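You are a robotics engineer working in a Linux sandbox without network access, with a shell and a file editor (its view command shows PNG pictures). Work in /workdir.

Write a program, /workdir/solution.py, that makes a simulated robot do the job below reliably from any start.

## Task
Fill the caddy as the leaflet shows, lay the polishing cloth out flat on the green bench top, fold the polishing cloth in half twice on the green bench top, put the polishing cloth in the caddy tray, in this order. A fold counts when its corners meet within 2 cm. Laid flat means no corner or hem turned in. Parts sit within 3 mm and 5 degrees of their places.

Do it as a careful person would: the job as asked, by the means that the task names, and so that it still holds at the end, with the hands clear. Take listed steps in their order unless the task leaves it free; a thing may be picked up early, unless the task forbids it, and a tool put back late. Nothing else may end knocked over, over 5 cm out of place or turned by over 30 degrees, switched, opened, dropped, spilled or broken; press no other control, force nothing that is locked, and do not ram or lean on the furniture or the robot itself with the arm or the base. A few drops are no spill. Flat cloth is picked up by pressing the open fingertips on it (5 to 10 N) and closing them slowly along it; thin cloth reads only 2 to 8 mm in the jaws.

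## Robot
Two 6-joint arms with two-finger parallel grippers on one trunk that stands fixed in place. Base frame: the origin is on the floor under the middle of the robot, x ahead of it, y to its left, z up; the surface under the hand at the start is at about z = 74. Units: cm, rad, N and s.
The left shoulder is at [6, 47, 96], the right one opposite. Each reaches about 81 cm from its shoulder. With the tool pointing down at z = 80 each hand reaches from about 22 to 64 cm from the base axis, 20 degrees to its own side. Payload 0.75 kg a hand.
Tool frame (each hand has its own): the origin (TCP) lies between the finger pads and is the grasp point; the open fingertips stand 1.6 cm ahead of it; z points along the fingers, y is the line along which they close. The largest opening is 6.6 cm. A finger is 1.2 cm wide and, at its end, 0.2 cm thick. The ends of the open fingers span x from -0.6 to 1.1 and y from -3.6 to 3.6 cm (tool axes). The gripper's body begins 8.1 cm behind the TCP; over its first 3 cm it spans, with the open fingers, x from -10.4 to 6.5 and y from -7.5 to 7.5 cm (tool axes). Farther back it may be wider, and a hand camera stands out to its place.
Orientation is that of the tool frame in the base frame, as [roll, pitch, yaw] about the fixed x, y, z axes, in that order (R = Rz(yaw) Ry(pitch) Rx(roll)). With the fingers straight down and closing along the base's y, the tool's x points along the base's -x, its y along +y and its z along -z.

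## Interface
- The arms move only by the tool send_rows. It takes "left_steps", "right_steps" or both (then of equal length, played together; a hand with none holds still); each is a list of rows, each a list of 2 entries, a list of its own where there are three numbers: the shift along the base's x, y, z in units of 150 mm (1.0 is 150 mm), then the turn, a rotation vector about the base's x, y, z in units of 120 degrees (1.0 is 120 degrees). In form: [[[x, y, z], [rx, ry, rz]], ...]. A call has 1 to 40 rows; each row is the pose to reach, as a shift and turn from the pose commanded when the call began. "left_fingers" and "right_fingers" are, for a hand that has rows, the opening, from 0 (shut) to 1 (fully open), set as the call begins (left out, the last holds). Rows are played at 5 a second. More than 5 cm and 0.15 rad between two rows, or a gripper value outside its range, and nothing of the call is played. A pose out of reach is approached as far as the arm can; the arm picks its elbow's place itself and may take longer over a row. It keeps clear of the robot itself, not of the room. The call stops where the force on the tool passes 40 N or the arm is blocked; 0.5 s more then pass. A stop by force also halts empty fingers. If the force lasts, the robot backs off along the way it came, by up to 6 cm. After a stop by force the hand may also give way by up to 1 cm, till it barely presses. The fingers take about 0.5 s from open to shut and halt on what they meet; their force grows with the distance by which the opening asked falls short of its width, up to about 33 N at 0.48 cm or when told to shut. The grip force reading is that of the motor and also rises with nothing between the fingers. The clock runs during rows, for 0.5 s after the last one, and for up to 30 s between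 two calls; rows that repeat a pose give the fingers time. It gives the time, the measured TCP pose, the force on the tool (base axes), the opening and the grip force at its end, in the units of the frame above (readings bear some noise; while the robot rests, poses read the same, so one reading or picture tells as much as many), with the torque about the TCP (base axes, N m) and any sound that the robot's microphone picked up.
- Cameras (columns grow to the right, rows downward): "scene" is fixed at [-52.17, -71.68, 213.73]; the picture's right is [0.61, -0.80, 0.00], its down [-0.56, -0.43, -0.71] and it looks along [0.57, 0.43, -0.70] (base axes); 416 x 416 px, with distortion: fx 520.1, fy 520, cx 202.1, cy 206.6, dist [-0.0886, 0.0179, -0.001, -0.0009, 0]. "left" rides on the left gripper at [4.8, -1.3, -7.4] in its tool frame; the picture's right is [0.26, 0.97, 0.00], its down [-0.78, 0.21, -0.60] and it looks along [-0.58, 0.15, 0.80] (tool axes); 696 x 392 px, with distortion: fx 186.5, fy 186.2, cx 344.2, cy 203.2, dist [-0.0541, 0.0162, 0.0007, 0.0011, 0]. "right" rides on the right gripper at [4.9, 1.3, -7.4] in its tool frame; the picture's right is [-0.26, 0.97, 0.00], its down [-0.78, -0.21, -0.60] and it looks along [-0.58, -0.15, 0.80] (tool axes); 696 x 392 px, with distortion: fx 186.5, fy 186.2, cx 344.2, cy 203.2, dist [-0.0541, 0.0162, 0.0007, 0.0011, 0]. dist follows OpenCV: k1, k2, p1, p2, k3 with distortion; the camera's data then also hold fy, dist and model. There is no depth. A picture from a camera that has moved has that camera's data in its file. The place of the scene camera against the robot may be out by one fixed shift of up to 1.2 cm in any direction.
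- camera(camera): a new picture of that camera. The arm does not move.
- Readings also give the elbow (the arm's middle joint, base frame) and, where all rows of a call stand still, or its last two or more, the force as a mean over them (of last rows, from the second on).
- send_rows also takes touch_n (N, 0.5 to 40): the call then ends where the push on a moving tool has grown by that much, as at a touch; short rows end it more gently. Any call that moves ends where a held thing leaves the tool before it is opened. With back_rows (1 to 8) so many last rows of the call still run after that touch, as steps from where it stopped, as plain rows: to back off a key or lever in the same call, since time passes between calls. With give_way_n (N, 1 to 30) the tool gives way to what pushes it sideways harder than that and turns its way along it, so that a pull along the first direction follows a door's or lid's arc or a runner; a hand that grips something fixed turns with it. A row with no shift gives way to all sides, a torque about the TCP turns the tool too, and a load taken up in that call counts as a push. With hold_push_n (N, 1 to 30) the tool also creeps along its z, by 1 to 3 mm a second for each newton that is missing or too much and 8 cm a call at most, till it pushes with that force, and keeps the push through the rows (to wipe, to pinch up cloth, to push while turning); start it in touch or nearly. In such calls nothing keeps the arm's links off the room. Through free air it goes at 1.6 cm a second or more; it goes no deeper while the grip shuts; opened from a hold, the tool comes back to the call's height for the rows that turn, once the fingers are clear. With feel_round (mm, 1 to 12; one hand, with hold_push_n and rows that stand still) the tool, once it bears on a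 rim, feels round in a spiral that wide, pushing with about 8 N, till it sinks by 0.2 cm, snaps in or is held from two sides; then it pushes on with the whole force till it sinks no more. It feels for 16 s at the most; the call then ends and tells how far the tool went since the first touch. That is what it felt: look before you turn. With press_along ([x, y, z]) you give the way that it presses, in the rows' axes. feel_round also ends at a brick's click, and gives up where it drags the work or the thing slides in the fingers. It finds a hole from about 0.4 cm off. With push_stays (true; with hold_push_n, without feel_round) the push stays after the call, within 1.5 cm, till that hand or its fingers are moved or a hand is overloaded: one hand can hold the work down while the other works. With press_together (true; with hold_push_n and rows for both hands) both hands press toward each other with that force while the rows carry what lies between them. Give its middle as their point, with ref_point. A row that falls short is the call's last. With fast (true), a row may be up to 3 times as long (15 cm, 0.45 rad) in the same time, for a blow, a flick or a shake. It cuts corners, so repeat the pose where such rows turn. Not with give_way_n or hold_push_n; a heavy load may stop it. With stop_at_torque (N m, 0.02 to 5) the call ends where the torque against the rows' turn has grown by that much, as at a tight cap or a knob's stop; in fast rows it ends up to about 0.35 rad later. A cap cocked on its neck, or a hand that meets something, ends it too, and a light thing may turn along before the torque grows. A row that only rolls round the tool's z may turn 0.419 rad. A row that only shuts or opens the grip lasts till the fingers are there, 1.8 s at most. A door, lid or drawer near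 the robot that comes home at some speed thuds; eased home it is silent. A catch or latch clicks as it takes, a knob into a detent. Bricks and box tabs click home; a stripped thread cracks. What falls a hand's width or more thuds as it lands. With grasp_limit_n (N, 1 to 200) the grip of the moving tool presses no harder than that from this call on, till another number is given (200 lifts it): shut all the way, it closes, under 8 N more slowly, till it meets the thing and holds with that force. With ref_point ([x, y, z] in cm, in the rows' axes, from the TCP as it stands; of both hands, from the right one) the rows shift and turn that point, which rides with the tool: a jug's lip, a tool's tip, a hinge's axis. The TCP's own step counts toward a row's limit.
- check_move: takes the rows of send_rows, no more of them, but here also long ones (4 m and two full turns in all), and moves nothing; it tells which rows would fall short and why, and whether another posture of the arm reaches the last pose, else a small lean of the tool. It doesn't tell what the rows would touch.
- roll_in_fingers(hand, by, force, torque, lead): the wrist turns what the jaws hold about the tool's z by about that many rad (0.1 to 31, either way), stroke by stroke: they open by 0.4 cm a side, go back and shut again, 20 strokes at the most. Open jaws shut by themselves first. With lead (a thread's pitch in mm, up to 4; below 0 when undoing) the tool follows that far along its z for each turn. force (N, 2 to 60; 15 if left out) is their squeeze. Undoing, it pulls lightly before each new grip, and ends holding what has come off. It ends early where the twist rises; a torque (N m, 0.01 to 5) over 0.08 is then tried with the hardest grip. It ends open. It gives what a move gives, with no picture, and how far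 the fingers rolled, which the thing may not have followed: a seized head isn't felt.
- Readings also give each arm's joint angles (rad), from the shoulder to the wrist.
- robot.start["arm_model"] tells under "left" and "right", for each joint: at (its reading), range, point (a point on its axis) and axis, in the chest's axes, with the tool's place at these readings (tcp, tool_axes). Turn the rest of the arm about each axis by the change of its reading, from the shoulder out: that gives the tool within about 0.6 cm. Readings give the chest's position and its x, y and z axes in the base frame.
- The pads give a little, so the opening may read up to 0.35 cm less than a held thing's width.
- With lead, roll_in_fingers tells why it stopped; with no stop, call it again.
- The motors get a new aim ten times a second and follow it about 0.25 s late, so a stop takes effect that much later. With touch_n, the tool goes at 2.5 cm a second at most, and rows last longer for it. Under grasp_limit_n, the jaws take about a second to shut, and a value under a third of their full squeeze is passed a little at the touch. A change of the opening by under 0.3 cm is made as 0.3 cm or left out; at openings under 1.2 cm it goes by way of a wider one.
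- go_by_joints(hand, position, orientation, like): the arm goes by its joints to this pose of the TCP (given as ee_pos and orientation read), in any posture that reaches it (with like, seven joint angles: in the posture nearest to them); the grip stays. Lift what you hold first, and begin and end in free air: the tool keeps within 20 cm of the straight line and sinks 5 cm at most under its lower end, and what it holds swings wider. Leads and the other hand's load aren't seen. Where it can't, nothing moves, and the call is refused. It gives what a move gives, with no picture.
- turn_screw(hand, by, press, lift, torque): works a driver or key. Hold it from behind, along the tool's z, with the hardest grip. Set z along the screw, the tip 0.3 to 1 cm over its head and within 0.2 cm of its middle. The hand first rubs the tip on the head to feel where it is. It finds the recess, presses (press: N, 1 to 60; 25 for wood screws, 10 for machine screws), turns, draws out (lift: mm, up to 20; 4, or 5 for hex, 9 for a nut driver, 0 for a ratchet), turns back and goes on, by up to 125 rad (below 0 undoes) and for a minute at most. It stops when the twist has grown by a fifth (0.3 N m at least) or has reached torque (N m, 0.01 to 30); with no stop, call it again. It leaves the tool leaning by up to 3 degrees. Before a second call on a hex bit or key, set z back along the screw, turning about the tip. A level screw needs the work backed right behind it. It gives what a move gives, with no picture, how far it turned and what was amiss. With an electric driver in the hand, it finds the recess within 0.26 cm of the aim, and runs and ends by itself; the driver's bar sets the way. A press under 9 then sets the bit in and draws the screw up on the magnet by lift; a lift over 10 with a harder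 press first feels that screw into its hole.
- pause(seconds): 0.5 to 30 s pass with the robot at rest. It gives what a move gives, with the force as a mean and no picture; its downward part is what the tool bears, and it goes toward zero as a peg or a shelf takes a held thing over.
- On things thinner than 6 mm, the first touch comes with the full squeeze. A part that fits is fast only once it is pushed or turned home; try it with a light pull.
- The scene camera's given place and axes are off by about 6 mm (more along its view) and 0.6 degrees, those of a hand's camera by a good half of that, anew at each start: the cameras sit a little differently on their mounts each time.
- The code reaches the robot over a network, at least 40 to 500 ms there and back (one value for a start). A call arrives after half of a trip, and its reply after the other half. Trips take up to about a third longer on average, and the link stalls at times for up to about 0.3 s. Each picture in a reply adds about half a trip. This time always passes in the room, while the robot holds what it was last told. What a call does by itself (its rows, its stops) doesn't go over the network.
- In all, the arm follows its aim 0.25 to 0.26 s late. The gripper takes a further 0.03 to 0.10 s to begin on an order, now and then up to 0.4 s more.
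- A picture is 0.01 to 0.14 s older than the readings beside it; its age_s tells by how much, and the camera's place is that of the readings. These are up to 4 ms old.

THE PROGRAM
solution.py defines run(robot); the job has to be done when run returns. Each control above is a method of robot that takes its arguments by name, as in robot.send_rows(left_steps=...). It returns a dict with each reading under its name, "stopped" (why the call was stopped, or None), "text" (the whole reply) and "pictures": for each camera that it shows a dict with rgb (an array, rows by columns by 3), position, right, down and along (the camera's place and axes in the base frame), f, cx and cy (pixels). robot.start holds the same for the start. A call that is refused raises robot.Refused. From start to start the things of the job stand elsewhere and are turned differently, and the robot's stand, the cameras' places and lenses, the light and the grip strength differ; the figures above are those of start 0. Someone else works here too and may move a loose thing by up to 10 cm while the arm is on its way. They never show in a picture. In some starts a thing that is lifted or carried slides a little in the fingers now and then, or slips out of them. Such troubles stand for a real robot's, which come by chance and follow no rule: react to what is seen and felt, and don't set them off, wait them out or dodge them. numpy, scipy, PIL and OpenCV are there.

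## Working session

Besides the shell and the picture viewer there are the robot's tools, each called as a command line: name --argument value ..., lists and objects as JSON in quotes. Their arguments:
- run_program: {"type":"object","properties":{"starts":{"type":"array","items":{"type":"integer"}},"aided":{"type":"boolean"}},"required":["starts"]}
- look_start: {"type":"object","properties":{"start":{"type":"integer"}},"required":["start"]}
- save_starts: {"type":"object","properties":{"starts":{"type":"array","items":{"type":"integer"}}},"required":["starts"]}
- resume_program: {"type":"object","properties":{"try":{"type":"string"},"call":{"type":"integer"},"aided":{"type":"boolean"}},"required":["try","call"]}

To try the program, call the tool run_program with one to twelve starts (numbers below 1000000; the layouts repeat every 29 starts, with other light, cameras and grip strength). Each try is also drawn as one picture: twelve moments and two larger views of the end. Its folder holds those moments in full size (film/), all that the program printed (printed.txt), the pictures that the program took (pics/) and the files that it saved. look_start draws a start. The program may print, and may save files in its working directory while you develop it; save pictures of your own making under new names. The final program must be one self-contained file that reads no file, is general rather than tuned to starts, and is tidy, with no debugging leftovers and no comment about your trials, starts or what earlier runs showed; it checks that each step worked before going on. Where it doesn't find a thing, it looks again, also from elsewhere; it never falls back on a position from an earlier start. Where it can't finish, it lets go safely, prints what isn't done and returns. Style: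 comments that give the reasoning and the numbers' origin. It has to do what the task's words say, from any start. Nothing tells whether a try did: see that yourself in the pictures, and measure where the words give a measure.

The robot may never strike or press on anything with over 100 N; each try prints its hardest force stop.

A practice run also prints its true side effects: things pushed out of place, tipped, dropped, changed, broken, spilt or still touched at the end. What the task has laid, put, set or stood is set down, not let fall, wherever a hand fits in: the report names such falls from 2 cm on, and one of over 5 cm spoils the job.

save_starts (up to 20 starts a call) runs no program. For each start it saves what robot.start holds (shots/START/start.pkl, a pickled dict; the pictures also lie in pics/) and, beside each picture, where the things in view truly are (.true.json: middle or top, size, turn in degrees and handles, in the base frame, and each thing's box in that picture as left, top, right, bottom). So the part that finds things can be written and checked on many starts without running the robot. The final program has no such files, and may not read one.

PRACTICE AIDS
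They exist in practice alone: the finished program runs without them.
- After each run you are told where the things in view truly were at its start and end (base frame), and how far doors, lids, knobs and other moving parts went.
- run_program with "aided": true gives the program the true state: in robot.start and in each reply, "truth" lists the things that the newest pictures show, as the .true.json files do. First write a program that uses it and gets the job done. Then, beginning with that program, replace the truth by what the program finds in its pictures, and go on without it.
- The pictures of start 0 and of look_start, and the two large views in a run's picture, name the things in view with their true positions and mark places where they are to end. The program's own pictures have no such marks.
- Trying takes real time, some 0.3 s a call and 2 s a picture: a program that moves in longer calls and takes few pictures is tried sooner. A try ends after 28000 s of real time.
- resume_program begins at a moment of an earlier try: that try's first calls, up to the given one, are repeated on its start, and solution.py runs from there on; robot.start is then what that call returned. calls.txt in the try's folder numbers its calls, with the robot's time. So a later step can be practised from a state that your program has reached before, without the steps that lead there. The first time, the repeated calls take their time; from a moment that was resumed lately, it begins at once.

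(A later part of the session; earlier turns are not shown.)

View /workdir/tmp/v.png

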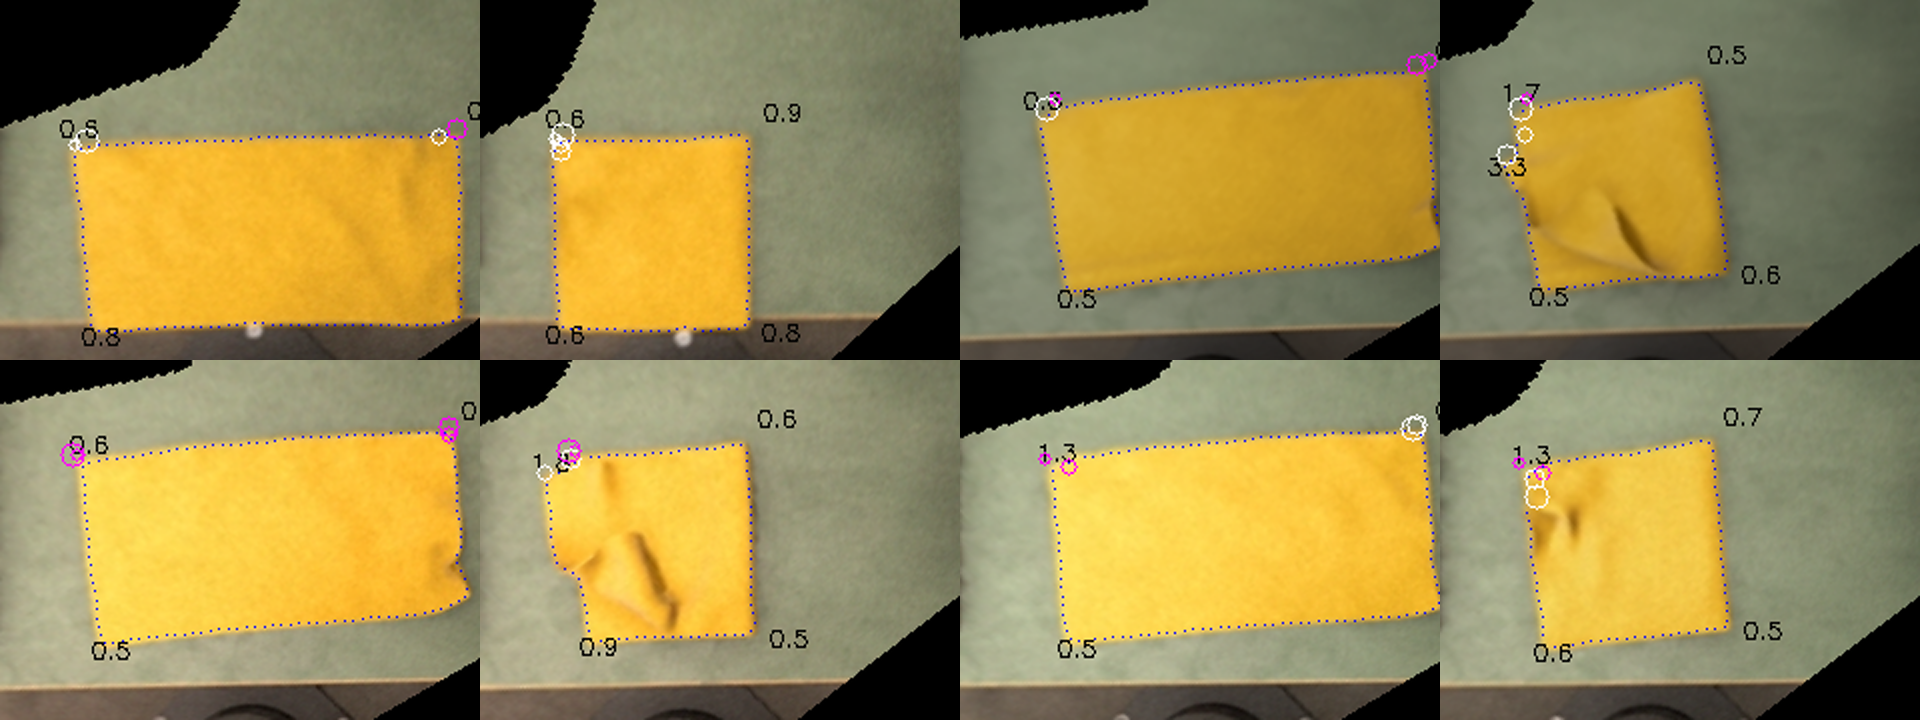

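```bash
cd /workdir; ls; ls src old tmp | head -150; wc -l src/*.py
```

```text
__pycache__
build.sh
old
pics
runs
shots
solution.py
src
start0
tmp
old:
i_cloth_v5.py
j_hands.py
j_hands_v2.py
j_hands_v3.py
j_hands_v4.py
j_hands_v5.py
k_fold.py
k_spread_v2.py
k_spread_v3.py
k_spread_v4.py
k_spread_v5.py
l_fold_v2.py
l_fold_v3.py
l_fold_v4.py
l_fold_v5.py

src:
a_geom.py
b_view.py
c_caddy.py
cam.py
d_bottle.py
dbg.py
e_scene.py
expbase.py
f_plan.py
g_work.py
h_fill.py
i_cloth.py
j_hands.py
k_spread.py
kin.py
l_fold.py

tmp:
a2.py
a3.py
a4.py
after.py
b1.py
b2.py
b3.py
b4.py
bot8.pkl
c1.py
c2.py
cal8.pkl
dev.py
e.py
e10.py
e11.py
e12.py
e13.py
e14.py
e15.py
e16.py
e17.py
e18.py
e2.py
e3.py
e4.py
e5.py
e6.py
e7.py
e8.py
e9.py
end.png
f1.py
f2.py
f3.py
grid.py
h1.py
h2.py
j1.py
j2.py
j3.py
j4.py
k1.py
k2.py
k3.py
l1.py
l2.py
ls.py
m0.png
m1.py
m12.png
m18.png
m2.py
m24.png
m6.png
mock.py
mock2.py
mock3.py
mock4.py
mock5.py
mock6.py
mockrun.py
mont.py
near.py
o1.txt
o2.txt
p1.py
pics.py
plot.py
r.py
reg0.pkl
reg0.py
s1.py
s2.py
t1.py
tops.py
v.png
v1.png
v2.png
w.png
x.py
   363 src/a_geom.py
   163 src/b_view.py
   180 src/c_caddy.py
    24 src/cam.py
   339 src/d_bottle.py
    73 src/dbg.py
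   143 src/e_scene.py
    37 src/expbase.py
   167 src/f_plan.py
   133 src/g_work.py
   212 src/h_fill.py
   147 src/i_cloth.py
   301 src/j_hands.py
   298 src/k_spread.py
    33 src/kin.py
   109 src/l_fold.py
  2722 total
```

```bash
cd /workdir; for f in i_cloth j_hands k_spread l_fold; do cp src/$f.py old/${f}_v6.py; done; cat src/i_cloth.py src/j_hands.py
```

```text
# ---------------------------------------------------------------- seeing the cloth

SIDE = 31.5                           # of the square cloth, as measured in the pictures
CELL = 0.2                            # of the maps of the bench


def yellow(view):
    """How much each pixel looks like the cloth; overexposed, it is paler and greener."""
    bright = ramp(view.val, 220, 250)
    return view.hue_near(45 + 4 * bright, 11 + 4 * bright) * ramp(view.sat + 0.15 * bright, 0.4, 0.6)


def crossing(a, u, b, v):
    """Where two level lines meet, each given as a point and a direction."""
    return a + u * np.cross(b - a, v)[2] / (np.cross(u, v)[2] + 1e-9)


class Outline:
    """The cloth's outline on the bench, from one or more views."""

    def __init__(self, views, scene, z=BENCH_Z + 0.1):
        xs, ys = np.arange(12, 90, CELL), scene.caddy[1] + np.arange(-90, 15, CELL)
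        cells = grid(xs, ys, z)
        cloth, seen = np.ones(cells.shape[:2], np.float32), np.zeros(cells.shape[:2], bool)
        for view in views:
            colour, free = cv2.split(sample(np.dstack([yellow(view), view.free]).astype(np.float32),
                                            view.project(cells, spread=3.0)))
            # What stands up from the bench hides some of it, but never the same part in all views.
            cloth = np.where(free > 0.99, np.minimum(cloth, colour), cloth)
            seen |= free > 0.99
        seen &= scene.caddy_distance(cells) > 0.3
        mask = cv2.morphologyEx(((cloth > 0.5) & seen).astype(np.uint8), cv2.MORPH_CLOSE, np.ones((3, 3)))
        contours = cv2.findContours(mask, cv2.RETR_EXTERNAL, cv2.CHAIN_APPROX_NONE)[0]
        contour = max(contours, key=cv2.contourArea, default=np.zeros((1, 1, 2), np.int32))
        mask = cv2.drawContours(0 * mask, [contour], 0, 1, -1)
        self.area, self.middle, self.origin = mask.sum() * CELL ** 2, cells[mask > 0].mean(0), cells[0, 0]
        inside, outside = (cv2.distanceTransform(m, cv2.DIST_L2, cv2.DIST_MASK_PRECISE) for m in (mask, 1 - mask))
        self.depths = (inside - outside + 0.5 - mask) * CELL
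        rows, columns = contour[:, 0, 1], contour[:, 0, 0]
        hidden = cv2.dilate((~seen).astype(np.uint8), np.ones((5, 5)))[rows, columns]
        # Points 0.25 cm apart, counterclockwise as seen from above.
        points = gaussian_filter1d(cells[rows, columns], 1.0, axis=0, mode="wrap")
        way = np.r_[0, np.cumsum(norm(np.diff(points, axis=0)))]
        steps = np.arange(0, way[-1] + 0.01, 0.25)
        self.points = np.array([np.interp(steps, way, column) for column in points.T]).T
        self.hidden = np.interp(steps, way, hidden) > 0

    def depth(self, points):
        """How far the points lie inside the outline; negative outside."""
        return sample(self.depths + 50, (points - self.origin)[..., 1::-1] / CELL) - 50

    def inward(self, i):
        return np.cross(UP, self.line(i - 8, i + 9)[1])

    def line(self, first, last):
        """A point and the direction of the line through a run of the outline, and its crookedness."""
        run = np.take(self.points, np.arange(first, last), axis=0, mode="wrap")
        _, spread, axes = np.linalg.svd(run - run.mean(0), full_matrices=False)
        return run.mean(0), axes[0] * np.sign(axes[0] @ (run[-1] - run[0])), spread[1] / np.sqrt(len(run))

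    def corners(self):
        """The outline's tips as (doubt, tip, inward direction, index), the likest to a corner first."""
        before, after = (unit(np.roll(self.points, k, 0) - self.points) for k in (10, -10))
        sharp = (before * after).sum(1) - 2 * (np.cross(after, before)[:, 2] < 0)
        found = []
        while sharp.max() > -0.7:
            i = sharp.argmax()
            sharp[np.arange(i - 10, i + 11) % len(sharp)] = -2
            if np.take(self.hidden, np.arange(i - 6, i + 7), mode="wrap").any():
                continue
            doubt = 0
            for length in (24, 12):   # a true corner has straight edges at a right angle
                (a, u, bend_a), (b, v, bend_b) = self.line(i - length, i - 1), self.line(i + 2, i + length + 1)
                doubt += abs(np.arcsin(np.clip(u @ v, -1, 1))) + 3 * (bend_a + bend_b)
            tip = crossing(a, u, b, v)
            found.append((doubt, tip if norm(tip - self.points[i]) < 1 else self.points[i], unit(v - u), i))
        return sorted(found, key=lambda corner: corner[0])

    def longest_edge(self, outward):
        """A point on the longest straight edge that faces about outward, and its counterclockwise direction."""
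        hull = cv2.convexHull(self.points[:, :2].astype(np.float32))
        ends = cv2.approxPolyDP(hull, 0.7, True)[:, 0]
        ends = np.c_[ends, self.points[:len(ends), 2]]
        edges = np.roll(ends, -1, 0) - ends
        i = (norm(edges) * np.maximum(np.cross(unit(edges), UP) @ outward - 0.6, 0) ** 0.25).argmax()
        return ends[i], unit(edges[i])

    def quadrangle(self):
        """Near left, near right, far right and far left corner, and the outline's worst gap to them."""
        box = cv2.boxPoints(cv2.minAreaRect(self.points[:, :2].astype(np.float32)))
        box = np.c_[box, self.points[:4, 2]]
        box = box[np.argsort([wrap(heading(p - box.mean(0)) - np.radians(270)) for p in box])]
        lines = []
        for a, b in zip(box, np.roll(box, -1, 0)):
            first, last = (norm(self.points - (a + (b - a) * share)).argmin() for share in (0.12, 0.88))
            lines.append(self.line(first, first + max((last - first) % len(self.points), 3))[:2])
        corners = np.array([crossing(*lines[i - 1], *lines[i]) for i in range(4)])
        return corners, np.abs(self.depth(np.linspace(corners, np.roll(corners, -1, 0), 40))).max()

    def shift_in(self, view, near, radius, guess=np.zeros(3)):
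        """How far a new view shows the outline round a point to have shifted, and how well it fits.

        Shifts within 4 cm of the guess are tried. The fit is 1 if all that is seen agrees.
        """
        steps = CELL * np.arange(-20 - int(radius / CELL), 21 + int(radius / CELL))
        cells = grid(near[0] + steps, near[1] + steps, self.origin[2])
        colour, free = cv2.split(sample(np.dstack([yellow(view), view.free]).astype(np.float32),
                                        view.project(cells + guess, spread=3.0)))
        depth, seen = self.depth(cells[20:-20, 20:-20]), np.float32(free > 0.99)
        pattern = np.float32(np.sign(depth) * (np.abs(depth) < 1.5) * (norm(cells[20:-20, 20:-20] - near) < radius))
        agree = cv2.matchTemplate((2 * colour - 1) * seen, pattern, cv2.TM_CCORR)
        fit = agree / np.maximum(cv2.matchTemplate(seen, np.abs(pattern), cv2.TM_CCORR), 0.4 * np.abs(pattern).sum() + 1)
        shifts = grid(CELL * np.arange(-20, 21), CELL * np.arange(-20, 21), 0.0)
        best = np.unravel_index((fit - 0.01 * norm(shifts)).argmax(), fit.shape)
        return guess + shifts[best], fit[best]


class Hanging:
    """The cloth hanging from a point, as views from several sides show it."""

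    def __init__(self, views, top):
        steps = np.arange(-14, 14.1, 0.4)
        self.heights = np.arange(BENCH_Z + 6, top[2] - 8, 0.4)
        self.cells = np.stack(np.meshgrid(top[0] + steps, top[1] + steps, self.heights, indexing="ij"), -1)
        self.gaps = 0                 # how far each cell lies outside the views' outlines, in sum
        for view in views:
            pixels = view.project(self.cells)
            labels = cv2.connectedComponents(np.uint8(yellow(view) * view.free > 0.5))[1]
            plumb = sample(np.float32(labels), pixels[25:46:2, 25:46:2].round())
            counts = np.bincount(plumb.astype(int).ravel(), minlength=2)[1:]
            if counts.max() < 200:
                raise Trouble("the hanging cloth was not seen")
            outside = ~np.isin(labels, 1 + np.flatnonzero(counts > 0.2 * counts.max()))
            distance = sample(cv2.distanceTransform(np.uint8(outside), cv2.DIST_L2, 5) - 500, pixels) + 500
            self.gaps = self.gaps + distance * norm((top - view.pose[0])[:2]) / view.focal[0]
        # The cloth sways between the views, so a cell need not lie inside all outlines.
        self.tip = self.cells.reshape(-1, 3)[(self.cells[..., 2] + 0.8 * self.gaps).argmin()]
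        self.length = top[2] - self.tip[2]

    def section(self, height, radius=np.inf):
        """The cells that the cloth may fill at this height over its tip, within a radius of it."""
        level = np.abs(self.heights - self.tip[2] - height).argmin()
        cells = self.cells[:, :, level]
        gaps = np.where(norm((cells - self.tip)[..., :2]) < radius, self.gaps[:, :, level], np.inf)
        return cells[gaps < gaps.min() + 0.2]


# ---------------------------------------------------------------- handling the cloth

TOUCH_Z = BENCH_Z + 0.2               # of a fingertip that touches the cloth
PINCH = 4.0                           # the opening that a pinch begins with
INSET = 1.2                           # how far inside a corner the outer fingertip stands
SCOOP = 4.5                           # the opening that a scoop begins with
BIASES = (0.0, -0.012, 0.012)         # the calibration may leave the hand half a degree off level
PRESS = dict(hold_push_n=7, press_along=[0, 0, -1])       # within the 5 to 10 N that cloth asks for


def on_tips(spot, rot):
    """The tool pose whose fingertips' lowest edge is at the spot."""
    return spot - rot @ [0.25 + 0.85 * np.clip(-5 * rot[2, 0], -1, 1), 0, TIP], rot


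def tips_of(pose):
    return pose[0] + pose[1][:, 2] * TIP


def yaw_of(rot):
    """The heading that a tilted hand has when it is set upright."""
    return heading(turn_onto(rot[:, 2], -UP) @ rot[:, 1]) - np.pi / 2


def hands_gap(a, b):
    """The least distance between two hands at these poses."""
    balls = hand_balls(PINCH)
    one, other = (p + balls[:, :3] @ rot.T for p, rot in (a, b))
    return (norm(one[:, None] - other) - balls[:, 3] - balls[:, 3:]).min()


def glide(end, trailing, length, drag):
    """The way to its end for a hold on hanging cloth of this length, which is laid out trailing.

    The numbers are those of a chain drawn over a rough top, so the cloth stays just taut; its
    lower edge is dragged a little as well, which rolls out what has landed turned under.
    """
    return [end + trailing * (length * ahead + drag * undragged) + UP * length * height
            for height, ahead, undragged in ((1.03, 1, 1), (0.87, 0.67, 0.7), (0.66, 0.4, 0.5),
                                             (0.38, 0.16, 0.25), (0.17, 0.05, 0.08))]


class Pinch:
    """One hand pinching the cloth near a point of its outline, where the cloth runs inward.

    With both fingertips on the cloth, the top layer comes up as a pleat. With a dip, the hand
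    leans so that only its outer fingertip is down, beside the edge: that scoops up all layers.
    """

    def __init__(self, arm, tip, inward, spot, yaw, opening, dip=0.0):
        self.arm, self.tip, self.inward, self.spot = arm, tip, inward, at_height(spot, TOUCH_Z)
        self.yaw, self.opening, self.dip = yaw, opening, dip
        across = flat(yaw + np.pi / 2)
        self.across = across if across @ inward > 0 else -across
        self.fingers = self.spot + np.outer([1, -1], self.across) * opening / 2      # inner, outer
        # The place on the flat cloth that the shut fingertips hold.
        self.hold = at_height(self.spot if dip else self.fingers[0], BENCH_Z)
        # To reach farther, the hand tilts about the jaws' line, which keeps the fingertips' heights.
        bearing = arm.bearing(spot)
        for self.tilt in np.arange(0, 0.85, 0.07):
            rot = rot_of(np.cross(self.across, UP) * dip) @ tool(yaw, self.tilt * np.sign(np.cos(yaw - bearing)))
            self.pose = on_tips(self.spot + UP * max(np.sin(dip) * opening / 2 - 0.1, 0), rot)
            if arm.reaches(lifted(self.pose, 6)) and arm.reaches((self.pose[0] + 0.5 * flat(bearing), self.pose[1])):
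                break

    def moved(self, tip, inward=None):
        """The same pinch for the cloth lying with its tip elsewhere, and perhaps turned."""
        turn = 0.0 if inward is None else heading(inward) - heading(self.inward)
        return Pinch(self.arm, tip, rot_z(turn) @ self.inward, tip + rot_z(turn) @ (self.spot - self.tip),
                     self.yaw + turn, self.opening, self.dip)


class Handling:
    """Looking at the cloth, pinching it up, carrying it and letting it go."""

    def __init__(self, work):
        self.work, self.rig, self.scene = work, work.rig, work.scene
        self.left, self.right = work.left, work.right

    def view_of(self, arm, target, distance=42):
        """A picture with the target in the middle of the part that the fingers leave free."""
        bearing = arm.bearing(target)
        target = at_height(target, BENCH_Z) - flat(bearing) * 0.07 * distance
        for tilt in (5, 15, 25, 35, 45, 55, 65):
            pose = aimed(target, distance, bearing, tilt)
            if arm.reaches(pose):
                break
        self.work.go(arm, pose, opening=0, speed=26)
        self.rig.last_view = self.rig.look(arm); return self.rig.last_view  # say(
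        return self.rig.look(arm)

    def survey(self, near):
        """The cloth's outline, from as many views as it takes to see all of it."""
        views, targets = [], []
        elsewhere = [np.array([x, self.scene.caddy[1] + y, BENCH_Z]) for y in (-50, -28, -72) for x in (36, 56)]
        for _ in range(8):
            targets.append(at_height(near, BENCH_Z))
            views.append(self.view_of(self.right, near))
            outline = Outline(views, self.scene)
            unseen = outline.points[outline.hidden] if outline.area > 40 else np.array(elsewhere)
            gaps = norm(unseen[:, None] - targets).min(1)
            if gaps.max(initial=0) < 5:
                break
            # Aimed beyond the hidden stretch, the next view shows what the cloth has there.
            near = unseen[gaps.argmax()] + 4 * unit(unseen[gaps.argmax()] - outline.middle) * (outline.area > 40)
        outline.views = views  # say(
        if outline.area <= 40:
            raise Trouble("the cloth was not found on the bench")
        return outline

    def rate(self, pinch):
        """How awkward a pinch is; infinite if it can't be made."""
        cost = 0.5 * posture_cost(pinch.arm, pinch.pose, 6, 0.22) + 1.5 * pinch.tilt
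        cost += 0.15 * abs(wrap(pinch.yaw - pinch.arm.bearing(pinch.spot)))
        if not np.isfinite(cost) or pinch.fingers[:, 0].min() < self.scene.front + 0.5:
            return np.inf
        balls = hand_balls(pinch.opening)
        gap = self.scene.clearance([lifted(pinch.pose, 0.5)], balls[balls[:, 2] < -0.9])[0]
        return cost if gap > 0.8 and self.scene.caddy_distance(pinch.fingers).min() > 1.2 else np.inf

    def choices(self, arm, tip, inward, spots, opening=PINCH, ending=None):
        """(cost, pinch) for each of (spot, the jaws' line, cost), with the hand either way round.

        ending is the tip and inward direction that the cloth is to be laid down with.
        """
        found = []
        for spot, across, cost in spots:
            for side in (1, -1):
                pinch = Pinch(arm, tip, inward, spot, heading(across) + side * np.pi / 2, opening)
                total = cost + self.rate(pinch) + (self.rate(pinch.moved(*ending)) if ending else 0)
                if np.isfinite(total):
                    # It should be possible still if the cloth is found a little farther away.
                    found.append((total + min(self.rate(pinch.moved(tip + 1.5 * flat(arm.bearing(tip)))), 3.0), pinch))
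        return found

    def at_corner(self, arm, outline, tip, inward, inset=INSET):
        """The choices with both fingertips on a corner; along its diagonal they often slide over it."""
        near = (tip + grid(*[np.arange(-9, 9.1, 0.2)] * 2, 0.0)).reshape(-1, 3)
        spots = []
        for turn in np.arange(-1.6, 1.3, 0.4):
            across = flat(heading(inward) + turn)
            fingers = near + across * PINCH / 2 * np.array([1, -1])[:, None, None]
            depth = np.minimum(outline.depth(fingers), fingers[..., 0] - self.scene.front).min(0)
            spot = near[(norm(near - tip) + 10 * np.maximum(0.7 * inset - depth, 0)).argmin()]
            spots.append((spot, across, abs(abs(turn) - 0.8)))
        return self.choices(arm, tip, inward, spots)

    @staticmethod
    def best_of(*choices, beside=None):
        """The best pinches, one from each hand's choices, that keep the hands clear of each other."""
        for picks in sorted(product(*choices), key=lambda picks: sum(cost for cost, _ in picks)):
            poses = [pinch.pose for _, pinch in picks] + ([beside] if beside else [])
            if len(poses) < 2 or min(hands_gap(lifted(poses[0], up), poses[1]) for up in (-2, 2)) > 3:
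                return [pinch for _, pinch in picks]
        raise Trouble("the hands can't reach the cloth")

    def hover(self, pinch, height=6):
        self.work.go(pinch.arm, self.scene.raised(pinch.arm, pinch.pose, height), opening=pinch.opening)
        return self.rig.look(pinch.arm)

    def press(self, pinches, opened, rows, slide=0.0, dips=(0.0, 0.0)):
        """Bear on the bench with the jaws set to a share of their opening, sliding outward by slide.

        The hands lean farther outward by dips, about their wrists, whose joints stick least.
        """
        options = dict(PRESS)
        for pinch, dip in zip(pinches, dips):
            turn = np.cross(pinch.across, UP) * dip
            shift = np.cross(turn, pinch.pose[1][:, 2] * WRIST_TO_TCP)
            options[pinch.arm.name + "_steps"] = [
                [((shift - slide * pinch.across * min(row / 3, 1)) / 15).tolist(), (turn / np.radians(120)).tolist()]
                for row in range(1, rows + 1)]
            options[pinch.arm.name + "_fingers"] = min(opened * pinch.opening / MAX_OPENING, 1.0)
        self.rig.update(self.rig.robot.send_rows(**options))
        for pinch in pinches:
            pinch.arm.lead = np.zeros(6)
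            pinch.arm.resync()
            pinch.arm.goal = pinch.arm.pose

    def lines(self, ways, speed, **options):
        """Straight moves of the hands in step, as {arm: [poses]}."""
        return self.rig.play({arm: arm.line(*poses, speed=speed) for arm, poses in ways.items()}, **options)

    def touch_down(self, pinches):
        """Come down onto the cloth from 1.2 cm above; creeping alone, a joint might stick."""
        if not all(np.isfinite(posture_cost(p.arm, p.pose, 0, 0.18)) for p in pinches):
            raise Trouble("the cloth is out of reach")
        self.lines({p.arm: [lifted(p.pose, 1.2)] for p in pinches}, 9, hold=1)
        for pinch in pinches:
            self.rig.settle(pinch.arm, lifted(pinch.pose, 1.2), 0.25, 2)
        self.lines({p.arm: [lifted(p.pose, -0.15)] for p in pinches}, 4, hold=1, free=False)

    def level(self, pinches, opened, bias=0.0):
        """Bear on the bench with both fingertips: a degree off level, one is above the thin cloth."""
        for rows in (4, 3, 3, 3):
            lines = [p.arm.pose[1][:, 1] * np.sign(p.arm.pose[1][:, 1] @ p.across) for p in pinches]
            lacks = np.array([p.dip + bias - np.arcsin(line[2]) for p, line in zip(pinches, lines)])
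            say("   level", np.degrees(lacks))
            if rows == 3 and np.abs(lacks).max() < 0.005:
                break
            self.press(pinches, opened, rows, dips=lacks * (np.abs(lacks) > 0.003))

    def pinch_up(self, *pinches, bias=0.0):
        """Press the open fingertips down, shut them along the cloth and tell whether they hold it."""
        self.touch_down(pinches)
        if pinches[0].dip:
            self.press(pinches, 1, 5)
        else:
            self.level(pinches, 1, bias)
        say("  pressed", [(p.arm.pose[0] - p.pose[0], p.arm.force[2]) for p in pinches])
        self.press(pinches, 0, 4)
        say("  shut", [(p.arm.pose[0] - p.pose[0], p.arm.width, p.arm.grip) for p in pinches])
        self.lines({p.arm: [lifted(p.pose, 2.2)] for p in pinches}, 6, hold=1)
        if pinches[0].dip: [self.rig.look(p.arm) for p in pinches]  # say(
        say("  up", [p.arm.width for p in pinches], self.rig.robot.t, true_cloth(self))
        return all(self.holds(pinch.arm) for pinch in pinches)

    def take(self, pinch, outline, radius=5.0):
        """Make a pinch where the hand's own camera shows its place to be, and return it."""
        planned = pinch
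        for bias in BIASES:
            shift, fit = outline.shift_in(self.hover(pinch), planned.tip, radius, pinch.tip - planned.tip)
            pinch = planned.moved(planned.tip + shift)
            say("  hover", pinch.arm.name, self.rig.robot.n, shift[:2], fit, "yaw", np.degrees([pinch.yaw, pinch.tilt, heading(pinch.across) - heading(pinch.inward)]).round(), true_tip(self, pinch.tip))
            if fit < 0.3:
                raise Trouble("the cloth is not where it was")
            if self.pinch_up(pinch, bias=bias):
                return pinch
        raise Trouble("the cloth couldn't be pinched up")

    @staticmethod
    def holds(arm):
        """Empty jaws read 0.00 and one layer of the cloth 0.06 cm."""
        return 0.03 < arm.width < 2.5

    @staticmethod
    def holding(arm, spot, yaw, lean):
        """Joint angles that bring the fingertips to the spot, tilted by lean or as the reach asks, or None."""
        bearing = arm.bearing(spot)
        best = (np.inf, None)
        for tilt in np.arange(lean, 1.9, 0.05):
            # Kept in the arm's own plane, the hand passes smoothly through the straight wrist.
            rot = tool(bearing, tilt, np.clip(wrap(bearing - yaw), -2.7, 2.7))
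            q = arm.inverse((spot - rot[:, 2] * TIP, rot))
            if q is not None and arm.within_limits(q):
                best = min(best, (tilt + 4 * max(0.7 - q[2], 0), q), key=lambda b: b[0])
        return best[1]

    def carry(self, ways, speed=14.0, hold=1, lean=0.0):
        """Lead the hands in step along {arm: [(fingertips' spot, heading), ...]}."""
        qs = {}
        for arm, way in ways.items():
            keys = np.array([[*spot, arm.bearing(spot) + wrap(turn - arm.bearing(spot)), lean]
                             for spot, turn in [(tips_of(arm.pose), yaw_of(arm.pose[1])), *way]])
            keys[0, 4] = max(np.arccos(np.clip(-arm.pose[1][2, 2], -1, 1)), lean)
            dense = np.vstack([np.linspace(a, b, 9)[1:] for a, b in zip(keys, keys[1:])])
            path = [self.holding(arm, key[:3], *key[3:]) for key in dense]
            if any(q is None for q in path):
                raise Trouble(f"the {arm.name} hand can't reach as far as the cloth is to go")
            qs[arm] = np.array([arm.angles] + path)
        spans = [[max(norm(b[0] - a[0]) / (speed / 5), norm(vector_of(b[1] @ a[1].T)) / 0.11, 1e-6)
                  for a, b in zip(map(arm.forward, q), map(arm.forward, q[1:]))] for arm, q in qs.items()]
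        ends = np.r_[0, np.cumsum(np.max(spans, axis=0))]
        shares = np.pad(np.linspace(0, ends[-1], int(ends[-1]) + 2), (3, 4), "edge")
        # Averaged over a second, the hanging cloth's period, the way doesn't set it swinging.
        paths = {arm: np.array([np.convolve(np.interp(shares, ends, column), [0.2] * 5, "valid")
                                for column in q.T]).T for arm, q in qs.items()}
        for _ in range(3):
            stopped = self.rig.play(paths, hold=hold)
            if stopped: say("  carry stopped", stopped, [(a.pose[0], a.q, a.force) for a in ways])
            if stopped != "out of reach":
                break
            # A row that falls short ends its call, but the way can be taken up from there.
            done = sum(norm((path - arm.angles)[:, [0, 1, 2, 4]]) for arm, path in paths.items()).argmin()
            paths = {arm: path[min(done + 1, len(path) - 1):] for arm, path in paths.items()}
        if stopped and any(norm(arm.pose[0] - arm.forward(q[-1])[0]) > 1.5 for arm, q in qs.items()):
            raise Trouble(f"the hands were stopped: {stopped}")
        if not all(self.holds(arm) for arm in ways):
            raise Trouble("the cloth has slipped out")

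    def undo(self, *pinches):
        """Set pinches down where they belong and open them while pressing, which draws the pleat out.

        The shut jaws hold the cloth where the inner fingertip took it, so that one is to stay put.
        """
        shut = [pinch.moved(pinch.tip + pinch.fingers[0] - pinch.spot) for pinch in pinches]
        self.touch_down(shut)
        self.level(shut, 0)
        self.press(shut, 1.1, 5, slide=0.5 + shut[0].opening / 2)
        say("  undone", [(p.arm.pose[0] - p.pose[0], p.arm.width) for p in pinches])
        self.lines({p.arm: [self.scene.raised(p.arm, p.arm.pose, 7)] for p in shut}, 10)

    def release(self, outwards, opening=2.4):
        """Open {arm: shift} and draw back by that much, which lays the pinched fold over."""
        for arm in outwards:
            self.rig.jaws(arm, opening)
        self.rig.play({arm: arm.swing(*[self.scene.raised(arm, (arm.goal[0] + way * out, arm.goal[1]), up)
                                        for out, up in ((0.6, 0.1), (1, 0.6), (1, 7))], speed=8)
                       for arm, way in outwards.items()})
```

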